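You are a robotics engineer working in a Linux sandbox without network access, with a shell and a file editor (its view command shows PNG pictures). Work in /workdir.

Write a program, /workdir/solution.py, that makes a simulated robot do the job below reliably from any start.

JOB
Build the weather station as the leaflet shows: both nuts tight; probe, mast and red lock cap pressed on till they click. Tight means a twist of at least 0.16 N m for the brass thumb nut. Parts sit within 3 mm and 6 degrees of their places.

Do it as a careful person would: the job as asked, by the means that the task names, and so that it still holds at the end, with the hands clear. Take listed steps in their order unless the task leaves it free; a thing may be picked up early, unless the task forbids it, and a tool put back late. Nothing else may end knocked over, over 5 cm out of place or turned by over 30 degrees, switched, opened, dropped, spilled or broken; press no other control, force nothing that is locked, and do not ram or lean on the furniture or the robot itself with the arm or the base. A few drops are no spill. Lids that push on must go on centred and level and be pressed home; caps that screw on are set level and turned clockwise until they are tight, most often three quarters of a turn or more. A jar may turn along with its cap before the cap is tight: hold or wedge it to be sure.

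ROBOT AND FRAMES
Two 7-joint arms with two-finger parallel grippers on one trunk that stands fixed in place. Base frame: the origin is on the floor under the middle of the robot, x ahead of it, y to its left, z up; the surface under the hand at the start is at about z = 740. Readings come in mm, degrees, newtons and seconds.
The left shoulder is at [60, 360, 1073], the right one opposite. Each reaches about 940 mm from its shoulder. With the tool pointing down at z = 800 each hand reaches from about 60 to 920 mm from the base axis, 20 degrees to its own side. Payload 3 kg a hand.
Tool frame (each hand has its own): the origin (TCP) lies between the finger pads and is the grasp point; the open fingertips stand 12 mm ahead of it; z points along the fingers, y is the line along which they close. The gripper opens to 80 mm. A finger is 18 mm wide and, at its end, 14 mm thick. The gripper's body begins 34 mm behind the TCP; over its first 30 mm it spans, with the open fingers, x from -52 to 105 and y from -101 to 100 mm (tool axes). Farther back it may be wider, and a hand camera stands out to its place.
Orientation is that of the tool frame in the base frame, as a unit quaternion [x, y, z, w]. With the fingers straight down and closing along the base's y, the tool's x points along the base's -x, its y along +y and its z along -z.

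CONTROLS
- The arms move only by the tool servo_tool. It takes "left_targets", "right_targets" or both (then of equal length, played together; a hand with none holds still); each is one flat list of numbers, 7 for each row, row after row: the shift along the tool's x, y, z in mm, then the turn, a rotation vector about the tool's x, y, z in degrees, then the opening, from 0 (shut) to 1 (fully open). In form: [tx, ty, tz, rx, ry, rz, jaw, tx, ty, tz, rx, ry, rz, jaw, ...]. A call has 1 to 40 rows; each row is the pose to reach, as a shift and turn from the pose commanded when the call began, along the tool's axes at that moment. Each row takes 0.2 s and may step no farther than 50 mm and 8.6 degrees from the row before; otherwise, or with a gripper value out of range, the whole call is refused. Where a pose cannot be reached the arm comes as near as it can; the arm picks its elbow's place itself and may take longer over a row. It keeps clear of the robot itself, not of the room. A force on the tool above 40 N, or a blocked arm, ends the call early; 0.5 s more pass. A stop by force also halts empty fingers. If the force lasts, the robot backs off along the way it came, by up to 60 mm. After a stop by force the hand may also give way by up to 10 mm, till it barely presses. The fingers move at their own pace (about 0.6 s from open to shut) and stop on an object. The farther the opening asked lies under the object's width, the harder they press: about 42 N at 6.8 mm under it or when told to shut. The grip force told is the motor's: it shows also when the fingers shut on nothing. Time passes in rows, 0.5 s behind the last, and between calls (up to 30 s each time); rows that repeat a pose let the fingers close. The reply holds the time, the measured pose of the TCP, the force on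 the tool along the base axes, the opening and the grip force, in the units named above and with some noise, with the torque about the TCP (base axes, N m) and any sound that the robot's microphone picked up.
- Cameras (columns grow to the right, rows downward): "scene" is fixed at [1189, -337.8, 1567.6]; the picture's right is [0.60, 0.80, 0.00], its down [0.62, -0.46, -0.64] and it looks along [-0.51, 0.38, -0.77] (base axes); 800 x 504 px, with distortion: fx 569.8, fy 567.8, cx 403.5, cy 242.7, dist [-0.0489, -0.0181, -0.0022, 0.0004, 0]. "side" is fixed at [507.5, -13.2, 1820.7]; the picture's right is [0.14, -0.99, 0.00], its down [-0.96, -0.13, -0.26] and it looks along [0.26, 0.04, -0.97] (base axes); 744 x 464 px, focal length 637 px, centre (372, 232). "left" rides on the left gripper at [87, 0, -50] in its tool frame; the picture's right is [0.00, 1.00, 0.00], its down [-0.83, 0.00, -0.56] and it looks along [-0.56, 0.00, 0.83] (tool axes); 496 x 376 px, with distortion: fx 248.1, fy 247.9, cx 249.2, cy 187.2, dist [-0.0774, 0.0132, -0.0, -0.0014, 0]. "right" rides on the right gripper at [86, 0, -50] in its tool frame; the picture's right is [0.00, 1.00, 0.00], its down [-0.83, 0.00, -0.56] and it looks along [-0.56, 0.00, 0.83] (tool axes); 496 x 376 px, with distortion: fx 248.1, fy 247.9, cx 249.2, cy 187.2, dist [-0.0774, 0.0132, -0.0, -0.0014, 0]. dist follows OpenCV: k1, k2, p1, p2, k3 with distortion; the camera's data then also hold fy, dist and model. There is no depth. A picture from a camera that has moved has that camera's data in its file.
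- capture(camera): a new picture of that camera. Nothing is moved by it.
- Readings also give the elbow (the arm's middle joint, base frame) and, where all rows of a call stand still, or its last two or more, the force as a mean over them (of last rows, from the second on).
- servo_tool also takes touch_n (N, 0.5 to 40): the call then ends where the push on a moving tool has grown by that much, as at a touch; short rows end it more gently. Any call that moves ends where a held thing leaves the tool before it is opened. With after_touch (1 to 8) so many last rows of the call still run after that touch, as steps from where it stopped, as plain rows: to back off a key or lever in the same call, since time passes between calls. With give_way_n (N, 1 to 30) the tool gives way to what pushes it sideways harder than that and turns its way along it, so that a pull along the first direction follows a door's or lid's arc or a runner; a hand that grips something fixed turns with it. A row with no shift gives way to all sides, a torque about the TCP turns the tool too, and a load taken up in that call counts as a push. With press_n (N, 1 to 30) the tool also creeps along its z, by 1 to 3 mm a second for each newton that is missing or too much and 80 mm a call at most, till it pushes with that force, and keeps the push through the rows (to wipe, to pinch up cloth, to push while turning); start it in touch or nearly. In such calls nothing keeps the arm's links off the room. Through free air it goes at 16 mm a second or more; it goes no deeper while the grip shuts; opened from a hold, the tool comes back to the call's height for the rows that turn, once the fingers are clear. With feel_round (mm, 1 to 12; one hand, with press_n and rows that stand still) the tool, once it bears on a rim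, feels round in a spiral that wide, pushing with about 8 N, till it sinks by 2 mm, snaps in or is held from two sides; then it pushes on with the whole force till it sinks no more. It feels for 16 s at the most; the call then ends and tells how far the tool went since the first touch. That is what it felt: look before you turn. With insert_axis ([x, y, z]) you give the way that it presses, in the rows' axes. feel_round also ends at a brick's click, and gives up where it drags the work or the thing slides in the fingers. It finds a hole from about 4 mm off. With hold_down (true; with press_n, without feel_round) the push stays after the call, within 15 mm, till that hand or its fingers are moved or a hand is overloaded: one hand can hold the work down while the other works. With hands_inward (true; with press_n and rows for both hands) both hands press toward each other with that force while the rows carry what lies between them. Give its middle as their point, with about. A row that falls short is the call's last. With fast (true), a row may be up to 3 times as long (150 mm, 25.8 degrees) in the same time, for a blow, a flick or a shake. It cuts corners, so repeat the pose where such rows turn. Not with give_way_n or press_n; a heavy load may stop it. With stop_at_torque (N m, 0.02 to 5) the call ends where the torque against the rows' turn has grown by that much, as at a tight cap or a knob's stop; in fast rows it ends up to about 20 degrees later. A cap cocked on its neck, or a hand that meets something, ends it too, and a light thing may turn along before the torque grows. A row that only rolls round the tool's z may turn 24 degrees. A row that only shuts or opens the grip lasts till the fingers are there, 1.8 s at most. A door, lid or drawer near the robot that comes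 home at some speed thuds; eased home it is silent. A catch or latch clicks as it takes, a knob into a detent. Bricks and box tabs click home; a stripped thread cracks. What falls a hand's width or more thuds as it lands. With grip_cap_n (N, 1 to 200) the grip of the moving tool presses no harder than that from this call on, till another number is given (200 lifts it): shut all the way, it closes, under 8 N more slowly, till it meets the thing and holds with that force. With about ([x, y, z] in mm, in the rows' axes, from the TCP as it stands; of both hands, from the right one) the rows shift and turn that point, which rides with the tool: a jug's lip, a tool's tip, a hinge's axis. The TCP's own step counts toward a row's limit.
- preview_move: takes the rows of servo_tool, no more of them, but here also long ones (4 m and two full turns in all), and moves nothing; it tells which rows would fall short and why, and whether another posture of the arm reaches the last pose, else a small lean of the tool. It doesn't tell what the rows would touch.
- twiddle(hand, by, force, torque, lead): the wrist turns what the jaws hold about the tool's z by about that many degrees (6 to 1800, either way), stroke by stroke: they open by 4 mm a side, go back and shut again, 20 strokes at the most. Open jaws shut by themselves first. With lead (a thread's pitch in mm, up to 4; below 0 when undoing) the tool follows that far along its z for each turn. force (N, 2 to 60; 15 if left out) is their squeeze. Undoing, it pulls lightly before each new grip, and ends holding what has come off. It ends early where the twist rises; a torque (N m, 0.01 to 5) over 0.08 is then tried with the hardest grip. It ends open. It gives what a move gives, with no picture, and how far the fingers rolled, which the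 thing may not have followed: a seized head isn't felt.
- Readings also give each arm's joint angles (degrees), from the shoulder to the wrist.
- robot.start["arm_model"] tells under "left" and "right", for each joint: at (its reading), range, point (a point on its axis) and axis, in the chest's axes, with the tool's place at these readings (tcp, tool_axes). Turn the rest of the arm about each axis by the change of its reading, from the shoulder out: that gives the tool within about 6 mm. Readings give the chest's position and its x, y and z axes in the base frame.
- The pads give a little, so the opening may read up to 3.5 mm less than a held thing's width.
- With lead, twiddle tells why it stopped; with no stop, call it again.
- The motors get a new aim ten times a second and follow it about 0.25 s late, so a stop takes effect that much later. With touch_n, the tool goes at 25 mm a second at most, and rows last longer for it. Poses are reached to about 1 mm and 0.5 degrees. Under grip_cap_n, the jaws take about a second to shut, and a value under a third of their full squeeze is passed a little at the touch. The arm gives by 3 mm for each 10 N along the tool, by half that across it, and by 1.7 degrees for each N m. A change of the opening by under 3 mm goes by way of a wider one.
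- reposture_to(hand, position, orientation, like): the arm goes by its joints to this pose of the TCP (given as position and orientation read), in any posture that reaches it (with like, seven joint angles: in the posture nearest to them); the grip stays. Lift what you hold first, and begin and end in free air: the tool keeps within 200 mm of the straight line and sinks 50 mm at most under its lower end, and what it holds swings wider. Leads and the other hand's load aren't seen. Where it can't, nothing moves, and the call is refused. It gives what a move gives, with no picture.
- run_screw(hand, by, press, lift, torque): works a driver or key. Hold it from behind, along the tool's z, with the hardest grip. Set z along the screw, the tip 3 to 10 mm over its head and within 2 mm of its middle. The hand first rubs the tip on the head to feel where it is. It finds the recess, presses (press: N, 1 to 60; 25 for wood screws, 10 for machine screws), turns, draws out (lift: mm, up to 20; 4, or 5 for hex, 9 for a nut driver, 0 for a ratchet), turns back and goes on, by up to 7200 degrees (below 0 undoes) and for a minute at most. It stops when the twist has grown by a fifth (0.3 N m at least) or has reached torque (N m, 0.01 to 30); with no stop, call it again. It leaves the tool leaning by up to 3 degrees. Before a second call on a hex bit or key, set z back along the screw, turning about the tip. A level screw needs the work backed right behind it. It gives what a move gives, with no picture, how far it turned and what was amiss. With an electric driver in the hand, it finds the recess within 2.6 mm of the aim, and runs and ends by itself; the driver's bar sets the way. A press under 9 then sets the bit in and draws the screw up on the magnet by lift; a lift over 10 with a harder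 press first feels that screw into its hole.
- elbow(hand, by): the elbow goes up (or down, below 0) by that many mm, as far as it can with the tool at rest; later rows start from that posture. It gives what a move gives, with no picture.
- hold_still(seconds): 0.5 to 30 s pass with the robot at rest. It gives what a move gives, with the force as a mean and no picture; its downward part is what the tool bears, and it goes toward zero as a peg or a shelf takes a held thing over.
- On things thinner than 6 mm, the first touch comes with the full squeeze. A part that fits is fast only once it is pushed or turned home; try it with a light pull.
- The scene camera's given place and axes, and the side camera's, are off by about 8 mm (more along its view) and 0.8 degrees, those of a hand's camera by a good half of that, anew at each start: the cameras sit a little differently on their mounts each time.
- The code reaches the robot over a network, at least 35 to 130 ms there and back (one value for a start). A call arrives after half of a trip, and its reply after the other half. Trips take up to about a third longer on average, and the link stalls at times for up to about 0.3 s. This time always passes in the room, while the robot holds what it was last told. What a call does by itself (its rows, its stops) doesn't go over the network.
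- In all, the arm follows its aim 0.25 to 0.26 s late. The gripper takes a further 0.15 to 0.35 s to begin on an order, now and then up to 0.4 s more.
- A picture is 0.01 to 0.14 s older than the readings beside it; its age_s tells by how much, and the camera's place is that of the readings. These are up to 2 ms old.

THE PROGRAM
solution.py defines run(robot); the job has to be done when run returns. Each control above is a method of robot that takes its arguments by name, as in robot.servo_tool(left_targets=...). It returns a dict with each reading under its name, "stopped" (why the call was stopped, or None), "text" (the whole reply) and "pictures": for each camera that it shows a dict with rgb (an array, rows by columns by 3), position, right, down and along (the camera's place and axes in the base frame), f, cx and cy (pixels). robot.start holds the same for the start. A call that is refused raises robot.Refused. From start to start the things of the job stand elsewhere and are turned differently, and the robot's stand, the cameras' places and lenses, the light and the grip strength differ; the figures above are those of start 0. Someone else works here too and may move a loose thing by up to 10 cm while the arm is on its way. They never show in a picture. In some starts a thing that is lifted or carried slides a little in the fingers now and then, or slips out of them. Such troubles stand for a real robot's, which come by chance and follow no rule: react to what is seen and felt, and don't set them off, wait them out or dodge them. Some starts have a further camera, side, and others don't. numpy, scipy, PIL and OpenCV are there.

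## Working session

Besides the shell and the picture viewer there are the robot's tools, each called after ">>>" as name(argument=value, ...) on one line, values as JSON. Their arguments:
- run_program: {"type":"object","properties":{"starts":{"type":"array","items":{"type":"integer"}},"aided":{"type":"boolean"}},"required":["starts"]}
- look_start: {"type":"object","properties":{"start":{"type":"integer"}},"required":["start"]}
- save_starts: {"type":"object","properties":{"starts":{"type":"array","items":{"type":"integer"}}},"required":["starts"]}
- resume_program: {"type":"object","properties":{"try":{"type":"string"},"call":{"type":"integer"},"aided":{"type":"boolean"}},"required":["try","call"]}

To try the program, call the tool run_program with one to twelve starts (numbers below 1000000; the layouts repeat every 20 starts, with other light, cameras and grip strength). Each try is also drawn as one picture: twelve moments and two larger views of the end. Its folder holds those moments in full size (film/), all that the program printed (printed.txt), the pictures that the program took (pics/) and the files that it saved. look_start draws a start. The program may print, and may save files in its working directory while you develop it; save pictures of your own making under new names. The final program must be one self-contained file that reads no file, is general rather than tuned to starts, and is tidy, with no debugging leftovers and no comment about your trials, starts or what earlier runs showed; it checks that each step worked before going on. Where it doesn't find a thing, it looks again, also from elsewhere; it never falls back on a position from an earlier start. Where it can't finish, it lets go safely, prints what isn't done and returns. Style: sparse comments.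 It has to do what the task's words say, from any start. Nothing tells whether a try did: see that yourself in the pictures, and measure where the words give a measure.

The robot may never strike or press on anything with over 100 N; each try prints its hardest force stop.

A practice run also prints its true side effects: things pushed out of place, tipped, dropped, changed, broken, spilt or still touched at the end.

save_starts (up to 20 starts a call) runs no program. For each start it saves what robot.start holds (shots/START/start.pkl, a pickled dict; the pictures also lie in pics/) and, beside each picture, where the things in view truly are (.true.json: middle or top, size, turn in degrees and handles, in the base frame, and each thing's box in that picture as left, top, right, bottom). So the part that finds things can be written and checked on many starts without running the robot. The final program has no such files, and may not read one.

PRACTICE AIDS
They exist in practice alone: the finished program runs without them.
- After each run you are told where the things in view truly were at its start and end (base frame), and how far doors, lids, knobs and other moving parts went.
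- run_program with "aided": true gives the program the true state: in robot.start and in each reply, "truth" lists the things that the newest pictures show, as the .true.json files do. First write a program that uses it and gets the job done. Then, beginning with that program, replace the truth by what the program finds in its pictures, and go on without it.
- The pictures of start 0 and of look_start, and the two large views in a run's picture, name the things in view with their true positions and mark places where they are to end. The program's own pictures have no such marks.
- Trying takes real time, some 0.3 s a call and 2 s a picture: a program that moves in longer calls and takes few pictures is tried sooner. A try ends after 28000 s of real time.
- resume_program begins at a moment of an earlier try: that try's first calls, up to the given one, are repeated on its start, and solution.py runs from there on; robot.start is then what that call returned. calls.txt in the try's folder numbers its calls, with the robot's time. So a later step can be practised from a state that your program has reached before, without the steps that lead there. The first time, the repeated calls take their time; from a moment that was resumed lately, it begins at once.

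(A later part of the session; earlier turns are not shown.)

>>> run_program(starts=[0,3,4,6,7,8,9,11], aided=true)

```text
start 0: the program ran to its end; ended at 287 s after 132 calls; force stops 0; side effects: none; picture: runs/025_start0/film.png
truly, at the start (base frame, mm): station foot middle [789.0, 39.0, 818.0], turned -90.0 degrees; louvre plate middle [668.0, 213.0, 757.0], turned -90.0 degrees; louvre plate middle [758.0, 214.0, 757.0], turned -90.0 degrees; louvre plate middle [848.0, 214.0, 757.0], turned -90.0 degrees; louvre plate middle [667.0, 378.0, 757.0], turned -90.0 degrees; louvre plate middle [757.0, 379.0, 757.0], turned -90.0 degrees; shield roof middle [847.0, 379.0, 755.0], turned -90.0 degrees; rotor bearing middle [765.0, -86.0, 758.0], turned -90.0 degrees; rotor hub middle [761.0, -161.0, 755.0], turned -90.0 degrees; wind cup middle [679.0, -291.0, 773.0], turned -90.0 degrees; wind cup middle [764.0, -291.0, 773.0], turned -90.0 degrees; wind cup middle [849.0, -290.0, 773.0], turned -90.0 degrees; humidity probe middle [845.0, -86.0, 779.0], turned -90.0 degrees; brass thumb nut middle [669.0, 73.0, 755.0], turned -90.0 degrees; brass thumb nut middle [669.0, 3.0, 755.0], turned -90.0 degrees; rotor mast middle [845.0, -151.0, 791.0], turned -90.0 degrees
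truly, at the end (base frame, mm): station foot middle [789.0, 39.0, 818.0], turned -90.0 degrees; louvre plate middle [668.0, 213.0, 757.0], turned -90.0 degrees; louvre plate middle [758.0, 214.0, 757.0], turned -90.0 degrees; louvre plate middle [848.0, 214.0, 757.0], turned -90.0 degrees; louvre plate middle [667.0, 378.0, 757.0], turned -90.0 degrees; louvre plate middle [757.0, 379.0, 757.0], turned -90.0 degrees; shield roof middle [847.0, 379.0, 755.0], turned -90.0 degrees; rotor bearing middle [765.0, -86.0, 758.0], turned -90.0 degrees; rotor hub middle [713.0, -187.0, 755.0], turned 46.0 degrees; wind cup middle [679.0, -291.0, 773.0], turned -90.0 degrees; wind cup middle [764.0, -291.0, 773.0], turned -90.0 degrees; wind cup middle [849.0, -290.0, 773.0], turned -90.0 degrees; humidity probe middle [845.0, -86.0, 779.0], turned -90.0 degrees; brass thumb nut middle [669.0, 73.0, 755.0], turned -90.0 degrees; brass thumb nut middle [669.0, 3.0, 755.0], turned -90.0 degrees; rotor mast middle [845.0, -151.0, 791.0], turned -90.0 degrees
Trying again: the right hand was stopped on its way
Trying again: the right hand was stopped on its way
Stopped: the right hand was stopped on its way
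Not done: 1 x roof, 5 x plate, 1 x hub, 3 x cup, 1 x cap, 1 x bearing, 1 x probe, 1 x mast, 2 x nut

start 3: the program ran to its end; ended at 1186 s after 535 calls; force stops 0; side effects: none; picture: runs/025_start3/film.png
truly, at the start (base frame, mm): station foot middle [784.0, 49.0, 818.0], turned -91.0 degrees; louvre plate middle [666.0, 225.0, 757.0], turned -91.0 degrees; louvre plate middle [756.0, 224.0, 757.0], turned -91.0 degrees; louvre plate middle [846.0, 223.0, 757.0], turned -91.0 degrees; louvre plate middle [668.0, 390.0, 757.0], turned -91.0 degrees; louvre plate middle [758.0, 389.0, 757.0], turned -91.0 degrees; shield roof middle [848.0, 388.0, 755.0], turned -91.0 degrees; rotor bearing middle [757.0, -76.0, 758.0], turned -91.0 degrees; rotor hub middle [751.0, -151.0, 755.0], turned -91.0 degrees; wind cup middle [668.0, -279.0, 773.0], turned -91.0 degrees; wind cup middle [753.0, -280.0, 773.0], turned -91.0 degrees; wind cup middle [838.0, -281.0, 773.0], turned -91.0 degrees; humidity probe middle [837.0, -77.0, 779.0], turned -91.0 degrees; brass thumb nut middle [664.0, 85.0, 755.0], turned -91.0 degrees; brass thumb nut middle [663.0, 15.0, 755.0], turned -91.0 degrees; rotor mast middle [836.0, -142.0, 791.0], turned -91.0 degrees
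truly, at the end (base frame, mm): station foot middle [755.0, 51.0, 818.0], turned -93.0 degrees; louvre plate middle [755.0, 50.0, 821.0], turned -93.0 degrees; louvre plate middle [755.0, 50.0, 787.0], turned -93.0 degrees; louvre plate middle [754.0, 51.0, 804.0], turned -93.0 degrees; louvre plate middle [754.0, 50.0, 855.0], turned -93.0 degrees; louvre plate middle [754.0, 50.0, 838.0], turned -93.0 degrees; shield roof middle [755.0, 50.0, 870.0], turned -93.0 degrees; rotor bearing middle [757.0, -45.0, 752.0], turned -91.0 degrees; rotor hub middle [751.0, -151.0, 755.0], turned -91.0 degrees; wind cup middle [668.0, -279.0, 773.0], turned -91.0 degrees; wind cup middle [753.0, -280.0, 773.0], turned -91.0 degrees; wind cup middle [838.0, -281.0, 773.0], turned -91.0 degrees; humidity probe middle [755.0, 51.0, 793.0], turned -75.0 degrees; brass thumb nut middle [757.0, 93.0, 882.0], turned -130.0 degrees; brass thumb nut middle [752.0, 9.0, 882.0], turned -119.0 degrees; rotor mast middle [755.0, 50.0, 905.0], turned -78.0 degrees
Trying again: the probe slipped out of the fingers
Trying again: the probe slipped out of the fingers
Trying again: the nut slipped out of the fingers
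Trying again: the nut slipped out of the fingers
Trying again: the bearing slipped out of the fingers
SKIP there is no way to grip the bearing
Stopped: there is no way to grip the bearing
Not done: 1 x hub, 3 x cup, 1 x cap, 1 x bearing

start 4: the program ran to its end; ended at 2683 s after 1054 calls; force stops 0; side effects: none; picture: runs/025_start4/film.png
truly, at the start (base frame, mm): station foot middle [785.0, 40.0, 818.0], turned -90.0 degrees; louvre plate middle [665.0, 215.0, 757.0], turned -90.0 degrees; louvre plate middle [755.0, 215.0, 757.0], turned -90.0 degrees; louvre plate middle [845.0, 215.0, 757.0], turned -90.0 degrees; louvre plate middle [665.0, 380.0, 757.0], turned -90.0 degrees; louvre plate middle [755.0, 380.0, 757.0], turned -90.0 degrees; shield roof middle [845.0, 380.0, 755.0], turned -90.0 degrees; rotor bearing middle [760.0, -85.0, 758.0], turned -90.0 degrees; rotor hub middle [755.0, -160.0, 755.0], turned -90.0 degrees; wind cup middle [673.0, -289.0, 773.0], turned -90.0 degrees; wind cup middle [758.0, -289.0, 773.0], turned -90.0 degrees; wind cup middle [843.0, -289.0, 773.0], turned -90.0 degrees; humidity probe middle [840.0, -85.0, 779.0], turned -90.0 degrees; brass thumb nut middle [665.0, 75.0, 755.0], turned -90.0 degrees; brass thumb nut middle [665.0, 5.0, 755.0], turned -90.0 degrees; rotor mast middle [840.0, -150.0, 791.0], turned -90.0 degrees
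truly, at the end (base frame, mm): station foot middle [754.0, 42.0, 818.0], turned -89.0 degrees; louvre plate middle [754.0, 42.0, 787.0], turned -89.0 degrees; louvre plate middle [753.0, 42.0, 855.0], turned 91.0 degrees; louvre plate middle [753.0, 42.0, 804.0], turned -89.0 degrees; louvre plate middle [753.0, 42.0, 838.0], turned -89.0 degrees; louvre plate middle [753.0, 42.0, 821.0], turned -89.0 degrees; shield roof middle [753.0, 42.0, 870.0], turned 91.0 degrees; rotor bearing middle [753.0, 42.0, 920.0], turned -107.0 degrees; rotor hub middle [754.0, 42.0, 930.0], turned 34.0 degrees; wind cup middle [760.0, -5.0, 942.0], turned -86.0 degrees; wind cup middle [710.0, 60.0, 942.0], turned 154.0 degrees; wind cup middle [791.0, 71.0, 942.0], turned 34.0 degrees; humidity probe middle [754.0, 42.0, 793.0], turned -76.0 degrees; brass thumb nut middle [915.0, 44.0, 746.0], turned -180.0 degrees; brass thumb nut middle [753.0, 84.0, 882.0], turned -159.0 degrees; rotor mast middle [753.0, 42.0, 905.0], turned -126.0 degrees
Trying again: the probe slipped out of the fingers
Trying again: the plate slipped out of the fingers
Trying again: the plate slipped out of the fingers
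Trying again: the plate is not where it was
Trying again: the roof slipped out of the fingers
Trying again: the roof is not where it was
Trying again: the roof is not between the fingers
Trying again: the nut slipped out of the fingers
SKIP there is no way to grip the nut
Trying again: the mast slipped out of the fingers
Trying again: the hub slipped out of the fingers
Trying again: the cup is not between the fingers
Trying again: the cup slipped out of the fingers
Trying again: the cap slipped out of the fingers
Trying again: the cap is not between the fingers
Trying again: the cap slipped out of the fingers
The weather station is built.

start 6: the program ran to its end; ended at 4223 s after 1505 calls; force stops 0; side effects: none; picture: runs/025_start6/film.png
truly, at the start (base frame, mm): station foot middle [787.0, 52.0, 818.0], turned -91.0 degrees; louvre plate middle [669.0, 228.0, 757.0], turned -91.0 degrees; louvre plate middle [759.0, 227.0, 757.0], turned -91.0 degrees; louvre plate middle [849.0, 226.0, 757.0], turned -91.0 degrees; louvre plate middle [671.0, 393.0, 757.0], turned -91.0 degrees; louvre plate middle [761.0, 392.0, 757.0], turned -91.0 degrees; shield roof middle [851.0, 391.0, 755.0], turned -91.0 degrees; rotor bearing middle [761.0, -73.0, 758.0], turned -91.0 degrees; rotor hub middle [755.0, -148.0, 755.0], turned -91.0 degrees; wind cup middle [671.0, -276.0, 773.0], turned -91.0 degrees; wind cup middle [756.0, -277.0, 773.0], turned -91.0 degrees; wind cup middle [841.0, -278.0, 773.0], turned -91.0 degrees; humidity probe middle [841.0, -74.0, 779.0], turned -91.0 degrees; brass thumb nut middle [667.0, 88.0, 755.0], turned -91.0 degrees; brass thumb nut middle [667.0, 18.0, 755.0], turned -91.0 degrees; rotor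 mast middle [840.0, -139.0, 791.0], turned -91.0 degrees
truly, at the end (base frame, mm): station foot middle [756.0, 51.0, 818.0], turned -91.0 degrees; louvre plate middle [756.0, 51.0, 821.0], turned -91.0 degrees; louvre plate middle [756.0, 50.0, 787.0], turned -91.0 degrees; louvre plate middle [756.0, 50.0, 804.0], turned -91.0 degrees; louvre plate middle [756.0, 51.0, 855.0], turned -91.0 degrees; louvre plate middle [756.0, 51.0, 838.0], turned -91.0 degrees; shield roof middle [756.0, 52.0, 870.0], turned -91.0 degrees; rotor bearing middle [756.0, 51.0, 920.0], turned -93.0 degrees; rotor hub middle [756.0, 52.0, 930.0], turned -92.0 degrees; wind cup middle [715.0, 74.0, 942.0], turned 148.0 degrees; wind cup middle [758.0, 4.0, 942.0], turned -92.0 degrees; wind cup middle [797.0, 77.0, 942.0], turned 28.0 degrees; humidity probe middle [855.0, 24.0, 757.0], turned -146.0 degrees; brass thumb nut middle [757.0, 93.0, 882.0], turned 175.0 degrees; brass thumb nut middle [755.0, 9.0, 882.0], turned -176.0 degrees; rotor mast middle [756.0, 52.0, 905.0], turned -80.0 degrees
Trying again: the probe slipped out of the fingers
SKIP there is no way to grip the probe
Trying again: the nut slipped out of the fingers
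Trying again: the cup slipped out of the fingers
Trying again: the right hand was stopped on its way
Trying again: the right hand was stopped on its way
Trying again: the right hand was stopped on its way
The weather station is built.

start 7: the program ran to its end; ended at 6772 s after 2164 calls; force stops 1, the hardest at 40 N; side effects: none; picture: runs/025_start7/film.png
truly, at the start (base frame, mm): station foot middle [785.0, 40.0, 818.0], turned -90.0 degrees; louvre plate middle [665.0, 215.0, 757.0], turned -90.0 degrees; louvre plate middle [755.0, 215.0, 757.0], turned -90.0 degrees; louvre plate middle [845.0, 215.0, 757.0], turned -90.0 degrees; louvre plate middle [665.0, 380.0, 757.0], turned -90.0 degrees; louvre plate middle [755.0, 380.0, 757.0], turned -90.0 degrees; shield roof middle [845.0, 380.0, 755.0], turned -90.0 degrees; rotor bearing middle [760.0, -85.0, 758.0], turned -90.0 degrees; rotor hub middle [755.0, -160.0, 755.0], turned -90.0 degrees; wind cup middle [673.0, -289.0, 773.0], turned -90.0 degrees; wind cup middle [758.0, -289.0, 773.0], turned -90.0 degrees; wind cup middle [843.0, -289.0, 773.0], turned -90.0 degrees; humidity probe middle [840.0, -85.0, 779.0], turned -90.0 degrees; brass thumb nut middle [665.0, 75.0, 755.0], turned -90.0 degrees; brass thumb nut middle [665.0, 5.0, 755.0], turned -90.0 degrees; rotor mast middle [840.0, -150.0, 791.0], turned -90.0 degrees
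truly, at the end (base frame, mm): station foot middle [751.0, 45.0, 818.0], turned -92.0 degrees; louvre plate middle [751.0, 44.0, 821.0], turned -92.0 degrees; louvre plate middle [751.0, 44.0, 787.0], turned -92.0 degrees; louvre plate middle [750.0, 44.0, 804.0], turned -92.0 degrees; louvre plate middle [750.0, 45.0, 855.0], turned -92.0 degrees; louvre plate middle [750.0, 45.0, 838.0], turned -91.0 degrees; shield roof middle [750.0, 45.0, 870.0], turned -92.0 degrees; rotor bearing middle [750.0, 45.0, 921.0], turned -94.0 degrees; rotor hub middle [750.0, 45.0, 930.0], turned -99.0 degrees; wind cup middle [794.0, 66.0, 939.0], turned 21.0 degrees; wind cup middle [712.0, 74.0, 941.0], turned 141.0 degrees; wind cup middle [640.0, 289.0, 756.0], turned -139.0 degrees; humidity probe middle [751.0, 45.0, 793.0], turned -76.0 degrees; brass thumb nut middle [752.0, 87.0, 882.0], turned -109.0 degrees; brass thumb nut middle [749.0, 3.0, 882.0], turned -97.0 degrees; rotor mast middle [750.0, 45.0, 905.0], turned -79.0 degrees
Trying again: the nut slipped out of the fingers
Trying again: the bearing slipped out of the fingers
Trying again: the cup slipped out of the fingers
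Trying again: the cup does not go on
Trying again: the right hand was stopped on its way
Trying again: the right hand was stopped on its way
Trying again: the left hand was stopped on its way
Trying again: the right hand was stopped on its way
Trying again: the right hand was stopped on its way
Trying again: the right hand was stopped on its way
Trying again: the right hand was stopped on its way
Trying again: the right hand was stopped on its way
SKIP the cup could not be fitted
While standing clear: the right hand was stopped on its way
Trying again: the left hand was stopped on its way
Trying again: the cap slipped out of the fingers
The weather station is built.

start 8: the program ran to its end; ended at 1745 s after 790 calls; force stops 0; side effects: none; picture: runs/025_start8/film.png
truly, at the start (base frame, mm): station foot middle [788.0, 54.0, 818.0], turned -90.0 degrees; louvre plate middle [669.0, 230.0, 757.0], turned -90.0 degrees; louvre plate middle [759.0, 229.0, 757.0], turned -90.0 degrees; louvre plate middle [849.0, 228.0, 757.0], turned -90.0 degrees; louvre plate middle [670.0, 395.0, 757.0], turned -90.0 degrees; louvre plate middle [760.0, 394.0, 757.0], turned -90.0 degrees; shield roof middle [850.0, 393.0, 755.0], turned -90.0 degrees; rotor bearing middle [762.0, -71.0, 758.0], turned -90.0 degrees; rotor hub middle [756.0, -146.0, 755.0], turned -90.0 degrees; wind cup middle [673.0, -275.0, 773.0], turned -90.0 degrees; wind cup middle [758.0, -276.0, 773.0], turned -90.0 degrees; wind cup middle [843.0, -276.0, 773.0], turned -90.0 degrees; humidity probe middle [842.0, -72.0, 779.0], turned -90.0 degrees; brass thumb nut middle [668.0, 90.0, 755.0], turned -90.0 degrees; brass thumb nut middle [667.0, 20.0, 755.0], turned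 -90.0 degrees; rotor mast middle [841.0, -137.0, 791.0], turned -90.0 degrees
truly, at the end (base frame, mm): station foot middle [759.0, 54.0, 818.0], turned -92.0 degrees; louvre plate middle [760.0, 54.0, 821.0], turned -92.0 degrees; louvre plate middle [760.0, 54.0, 787.0], turned -92.0 degrees; louvre plate middle [760.0, 54.0, 804.0], turned -92.0 degrees; louvre plate middle [760.0, 54.0, 855.0], turned -92.0 degrees; louvre plate middle [759.0, 55.0, 838.0], turned -92.0 degrees; shield roof middle [760.0, 54.0, 870.0], turned -92.0 degrees; rotor bearing middle [760.0, -49.0, 752.0], turned -90.0 degrees; rotor hub middle [756.0, -146.0, 755.0], turned -90.0 degrees; wind cup middle [673.0, -275.0, 773.0], turned -90.0 degrees; wind cup middle [758.0, -275.0, 773.0], turned -90.0 degrees; wind cup middle [843.0, -276.0, 773.0], turned -90.0 degrees; humidity probe middle [759.0, 54.0, 793.0], turned 12.0 degrees; brass thumb nut middle [761.0, 96.0, 882.0], turned -127.0 degrees; brass thumb nut middle [758.0, 12.0, 882.0], turned -118.0 degrees; rotor mast middle [760.0, 54.0, 905.0], turned -77.0 degrees
Trying again: the probe slipped out of the fingers
Trying again: the probe is not between the fingers
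Trying again: the probe does not go on
Trying again: the plate slipped out of the fingers
Trying again: the roof slipped out of the fingers
Trying again: the roof slipped out of the fingers
Trying again: the nut slipped out of the fingers
Trying again: the mast slipped out of the fingers
Trying again: the bearing slipped out of the fingers
SKIP there is no way to grip the bearing
Stopped: there is no way to grip the bearing
Not done: 1 x hub, 3 x cup, 1 x cap, 1 x bearing

start 9: the program ran to its end; ended at 6446 s after 2273 calls; force stops 0; side effects: none; picture: runs/025_start9/film.png
truly, at the start (base frame, mm): station foot middle [785.0, 40.0, 818.0], turned -90.0 degrees; louvre plate middle [665.0, 215.0, 757.0], turned -90.0 degrees; louvre plate middle [755.0, 215.0, 757.0], turned -90.0 degrees; louvre plate middle [845.0, 215.0, 757.0], turned -90.0 degrees; louvre plate middle [665.0, 380.0, 757.0], turned -90.0 degrees; louvre plate middle [755.0, 380.0, 757.0], turned -90.0 degrees; shield roof middle [845.0, 380.0, 755.0], turned -90.0 degrees; rotor bearing middle [760.0, -85.0, 758.0], turned -90.0 degrees; rotor hub middle [755.0, -160.0, 755.0], turned -90.0 degrees; wind cup middle [673.0, -289.0, 773.0], turned -90.0 degrees; wind cup middle [758.0, -289.0, 773.0], turned -90.0 degrees; wind cup middle [843.0, -289.0, 773.0], turned -90.0 degrees; humidity probe middle [840.0, -85.0, 779.0], turned -90.0 degrees; brass thumb nut middle [665.0, 75.0, 755.0], turned -90.0 degrees; brass thumb nut middle [665.0, 5.0, 755.0], turned -90.0 degrees; rotor mast middle [840.0, -150.0, 791.0], turned -90.0 degrees
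truly, at the end (base frame, mm): station foot middle [757.0, 46.0, 818.0], turned -84.0 degrees; louvre plate middle [758.0, 46.0, 804.0], turned -84.0 degrees; louvre plate middle [757.0, 46.0, 787.0], turned -85.0 degrees; louvre plate middle [757.0, 46.0, 821.0], turned -84.0 degrees; louvre plate middle [757.0, 46.0, 855.0], turned -85.0 degrees; louvre plate middle [757.0, 47.0, 838.0], turned -84.0 degrees; shield roof middle [757.0, 46.0, 870.0], turned -85.0 degrees; rotor bearing middle [757.0, 46.0, 921.0], turned -68.0 degrees; rotor hub middle [757.0, 46.0, 930.0], turned -85.0 degrees; wind cup middle [711.0, -103.0, 756.0], turned 165.0 degrees; wind cup middle [749.0, -186.0, 756.0], turned 160.0 degrees; wind cup middle [712.0, 63.0, 938.0], turned 155.0 degrees; humidity probe middle [757.0, 46.0, 793.0], turned -71.0 degrees; brass thumb nut middle [753.0, 88.0, 882.0], turned -94.0 degrees; brass thumb nut middle [761.0, 4.0, 882.0], turned -125.0 degrees; rotor mast middle [757.0, 46.0, 905.0], turned -119.0 degrees
Trying again: the probe slipped out of the fingers
Trying again: the plate is not where it was
Trying again: the mast slipped out of the fingers
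Trying again: the fingers met something above the mast
Trying again: the fingers met something above the mast
Trying again: the fingers met something above the mast
Trying again: the bearing slipped out of the fingers
Trying again: the cup slipped out of the fingers
Trying again: the cup slipped out of the fingers
Trying again: the right hand was stopped on its way
Trying again: the right hand was stopped on its way
Trying again: the right hand was stopped on its way
Trying again: the right hand was stopped on its way
Trying again: the right hand was stopped on its way
Trying again: the right hand was stopped on its way
Trying again: the right hand was stopped on its way
Trying again: the right hand was stopped on its way
Trying again: the right hand was stopped on its way
Trying again: the right hand was stopped on its way
SKIP the cup could not be fitted
While standing clear: the right hand was stopped on its way
SKIP there is no way to grip the cup
While standing clear: the right hand was stopped on its way
Trying again: the right hand was stopped on its way
Trying again: the right hand was stopped on its way
Trying again: the right hand was stopped on its way
Trying again: the right hand was stopped on its way
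Trying again: the right hand was stopped on its way
Trying again: the right hand was stopped on its way
Trying again: the right hand was stopped on its way
Trying again: the right hand was stopped on its way
Trying again: the right hand was stopped on its way
Trying again: the right hand was stopped on its way
SKIP the cap could not be fitted
While standing clear: the right hand was stopped on its way
While standing clear: the right hand was stopped on its way
The weather station is built.

start 11: the program ran to its end; ended at 2121 s after 931 calls; force stops 0; side effects: wx lock on the floor; picture: runs/025_start11/film.png
truly, at the start (base frame, mm): station foot middle [784.0, 30.0, 818.0], turned -91.0 degrees; louvre plate middle [666.0, 206.0, 757.0], turned -91.0 degrees; louvre plate middle [756.0, 205.0, 757.0], turned -91.0 degrees; louvre plate middle [846.0, 204.0, 757.0], turned -91.0 degrees; louvre plate middle [667.0, 371.0, 757.0], turned -91.0 degrees; louvre plate middle [757.0, 370.0, 757.0], turned -91.0 degrees; shield roof middle [847.0, 369.0, 755.0], turned -91.0 degrees; rotor bearing middle [757.0, -95.0, 758.0], turned -91.0 degrees; rotor hub middle [751.0, -170.0, 755.0], turned -91.0 degrees; wind cup middle [668.0, -298.0, 773.0], turned -91.0 degrees; wind cup middle [753.0, -299.0, 773.0], turned -91.0 degrees; wind cup middle [838.0, -300.0, 773.0], turned -91.0 degrees; humidity probe middle [837.0, -96.0, 779.0], turned -91.0 degrees; brass thumb nut middle [664.0, 66.0, 755.0], turned -91.0 degrees; brass thumb nut middle [663.0, -4.0, 755.0], turned -91.0 degrees; rotor mast middle [836.0, -161.0, 791.0], turned -91.0 degrees
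truly, at the end (base frame, mm): station foot middle [756.0, 38.0, 818.0], turned -81.0 degrees; louvre plate middle [756.0, 37.0, 821.0], turned -80.0 degrees; louvre plate middle [756.0, 37.0, 787.0], turned -81.0 degrees; louvre plate middle [756.0, 38.0, 804.0], turned -80.0 degrees; louvre plate middle [756.0, 37.0, 855.0], turned -81.0 degrees; louvre plate middle [756.0, 38.0, 838.0], turned -81.0 degrees; shield roof middle [756.0, 37.0, 870.0], turned -81.0 degrees; rotor bearing middle [755.0, 37.0, 920.0], turned -111.0 degrees; rotor hub middle [755.0, 37.0, 930.0], turned -82.0 degrees; wind cup middle [765.0, -9.0, 942.0], turned -82.0 degrees; wind cup middle [710.0, 52.0, 942.0], turned 158.0 degrees; wind cup middle [791.0, 69.0, 942.0], turned 38.0 degrees; humidity probe middle [756.0, 38.0, 793.0], turned -158.0 degrees; brass thumb nut middle [749.0, 79.0, 882.0], turned -102.0 degrees; brass thumb nut middle [763.0, -4.0, 882.0], turned -101.0 degrees; rotor mast middle [756.0, 37.0, 905.0], turned -107.0 degrees
Trying again: the probe slipped out of the fingers
Trying again: the probe is not between the fingers
Trying again: the nut is not where it was
Trying again: the nut slipped out of the fingers
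Trying again: the mast slipped out of the fingers
Trying again: the cap slipped out of the fingers
SKIP a cap is lost
The weather station is built.
```

```bash
cd /workdir; f() { grep -n -m1 "TROUBLE.*stopped on its way" runs/025_start$1/log.txt | cut -d: -f1; }; for s in 0 6 7 9; do n=$(f $s); echo "### $s line $n"; sed -n "$((n-9)),$((n))p" runs/025_start$s/log.txt | grep -v "^  pic\|^track\|^hold" | sed 's/ e\[[^]]*\] r[0-9.]* F\[[^]]*\] Mz[-0-9.]*//' | cut -c1-220; grep -n "^handover\|^aside" runs/025_start$s/log.txt | awk -F: -v n=$n '$1<n' | tail -1; done
```

```text
### 0 line 85
  88.7 r 3 touch=8 [759.9 -161.8 765.7] op67.6 el-295 q11,56,6,79,-7,46,-11
  89.8 r 2  [760.6 -161.6 763.5] op67.6 el-289 q11,56,6,78,-7,46,-11
  90.8 r 2  [760.6 -161.5 763.5] op67.6 el-289 q11,56,6,78,-7,46,-11
  92.9 r 3  [760.6 -161.5 763.5] op50.8 el-289 q11,56,6,78,-7,46,-11
  94.3 r 4  [759.8 -159.8 794.4] op50.8 el-293 q11,53,6,80,-7,48,-11
  97.7 r 8  [701.6 -139.3 842.7] op50.8 el-431 q-26,50,43,103,20,34,-71 the right forearm leant on something, up to 41 N hardest press of base, trunk or arm so far: 32 N #8: the arm was blocked (forearm on something outs
TROUBLE the right hand was stopped on its way
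### 6 line 960
  1141.1 r 3 touch=8 [720.0 -178.2 764.5] op51.2 el-302 q8,54,11,81,-19,57,-23
  1142.0 r 2  [718.4 -178.5 763.7] op51.2 el-303 q8,54,11,81,-19,57,-23
  1143.6 r 3  [718.5 -178.6 763.7] op33.0 el-303 q8,54,11,81,-19,57,-23
  1145.0 r 4  [719.0 -177.4 793.8] op33.0 el-305 q8,51,12,82,-18,59,-23
  1147.5 r 8  [672.1 -182.0 817.8] op33.0 el-415 q-23,44,38,109,-15,33,-81
  1149.1 r 0 elbow=0.05 [672.5 -182.0 816.9] op33.0 el-322 q6,36,8,109,22,34,-105 right hand out of reach, approached as far as the arm can: row 1
  1152.2 r 8  [629.2 -184.3 822.8] op33.0 el-428 q-28,38,42,122,47,21,-185 the right forearm leant on something, up to 47 N #8: the arm was blocked (forearm on something outside)
TROUBLE the right hand was stopped on its way
947:handover right cost 64.34 gap 10.52 at [ 654.13 -186.8   838.05] [ 0.17  0.79 -0.59] [-0.23 -0.57 -0.79]
### 7 line 1220
  1520.2 r 6  [777.8 -372.2 815.1] op51.7 el-349 q4,50,-8,82,14,50,69
  1523.0 r 3 touch=8 [776.8 -372.0 769.2] op51.7 el-347 q4,54,-7,81,15,47,69
  1524.6 r 3  [776.8 -372.0 769.1] op34.3 el-347 q4,54,-7,81,15,47,69
  1526.0 r 4  [777.0 -372.9 798.7] op34.3 el-351 q4,51,-8,82,15,49,70
  1528.3 r 8  [756.6 -268.7 822.2] op34.3 el-416 q-17,50,21,90,37,49,20
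  1529.5 r 8  [751.9 -246.8 833.6] op34.3 el-432 q-21,50,26,91,41,49,10 the right forearm leant on something, up to 24 N #4: the arm was blocked (forearm on something outside)
TROUBLE the right hand was stopped on its way
1210:handover right cost 42.88 gap 13.31 at [ 689.84 -130.33  898.94] [ 0.1   0.99 -0.1 ] [ 0.03 -0.14 -0.99]
### 9 line 3150
  2940.4 r 3  [688.7 -95.3 772.0] op34.3 el-243 q26,45,-4,103,-60,20,-82
  2941.8 r 4  [689.1 -95.5 800.0] op34.3 el-250 q24,41,-2,105,-58,21,-85
  2944.3 r 8  [688.3 -105.1 850.2] op34.3 el-273 q21,34,-3,112,-52,7,-67
  2946.4 r 8  [685.9 -123.3 850.0] op34.3 el-364 q-5,40,18,118,-40,-17,-42
  2947.3 r 0 elbow=0.33 [685.8 -123.6 849.9] op34.3 el-358 q-5,40,18,118,-40,-17,-42 right hand out of reach, approached as far as the arm can: row 1
  2948.4 r 3  [686.0 -131.2 851.2] op34.3 el-432 q-24,49,35,118,-43,-17,-33
  2949.8 r 0 elbow=0.49 [686.2 -131.7 850.4] op34.3 el-401 q-14,47,22,112,-66,-22,-5 right hand out of reach, approached as far as the arm can: row 1
  2951.7 r 3  [683.8 -123.3 854.7] op34.3 el-428 q-21,52,29,109,-76,-22,11 the right forearm leant on something, up to 83 N hardest press of base, trunk or arm so far: 57 N #3: the arm was blocked
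TROUBLE the right hand was stopped on its way
3133:handover right cost 49.27 gap 26.25 at [ 654.9  -130.38  899.37] [0.2  0.98 0.01] [ 0.01 -0.18 -0.98]
```

```bash
cd /workdir; wc -l src/*.py; cat build.py; cat lg.sh; cat dev/edit.py
```

```text
   207 src/a_geom.py
   145 src/b_kit.py
   520 src/c_view.py
   184 src/d_arm.py
   326 src/e_plan.py
   257 src/f_job.py
   393 src/g_build.py
    32 src/z_dev.py
  2064 total
import glob,sys,re
final=len(sys.argv)>1 and sys.argv[1]=='final'
s=''
for f in sorted(glob.glob('/workdir/src/*.py')):
    if final and 'z_dev' in f: continue
    s+=open(f).read()
if final: s=''.join(l for l in s.splitlines(True) if not l.rstrip().endswith('# DEV')).rstrip()+'\n'
compile(s,'solution.py','exec')
open('/workdir/solution.py','w').write(s); print(len(s.splitlines()),'lines')
#!/bin/bash
# lg.sh run [from-pattern-count] : log from the Nth plan on
awk -v n=${2:-1} -v m=${3:-999} '/=== plan/{c++} c>=n && c<=m' runs/$1/log.txt | grep -v "^  pic\|^$\|^hold" | sed "s,stops so far: [0-9]*. the hardest at [0-9]* N,," | cut -c1-${4:-200}
def edit(f):
    global s,F
    F='/workdir/src/'+f+'.py'; s=open(F).read()
def save(): open(F,'w').write(s)
def cut(a,b,new):
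    global s
    i=s.index(a); j=s.index(b,i) if b else len(s); s=s[:i]+new+s[j:]; save()
def sub(a,b):
    global s
    assert a in s,a; s=s.replace(a,b,1); save()
def add(t):
    global s
    s+=t; save()
```

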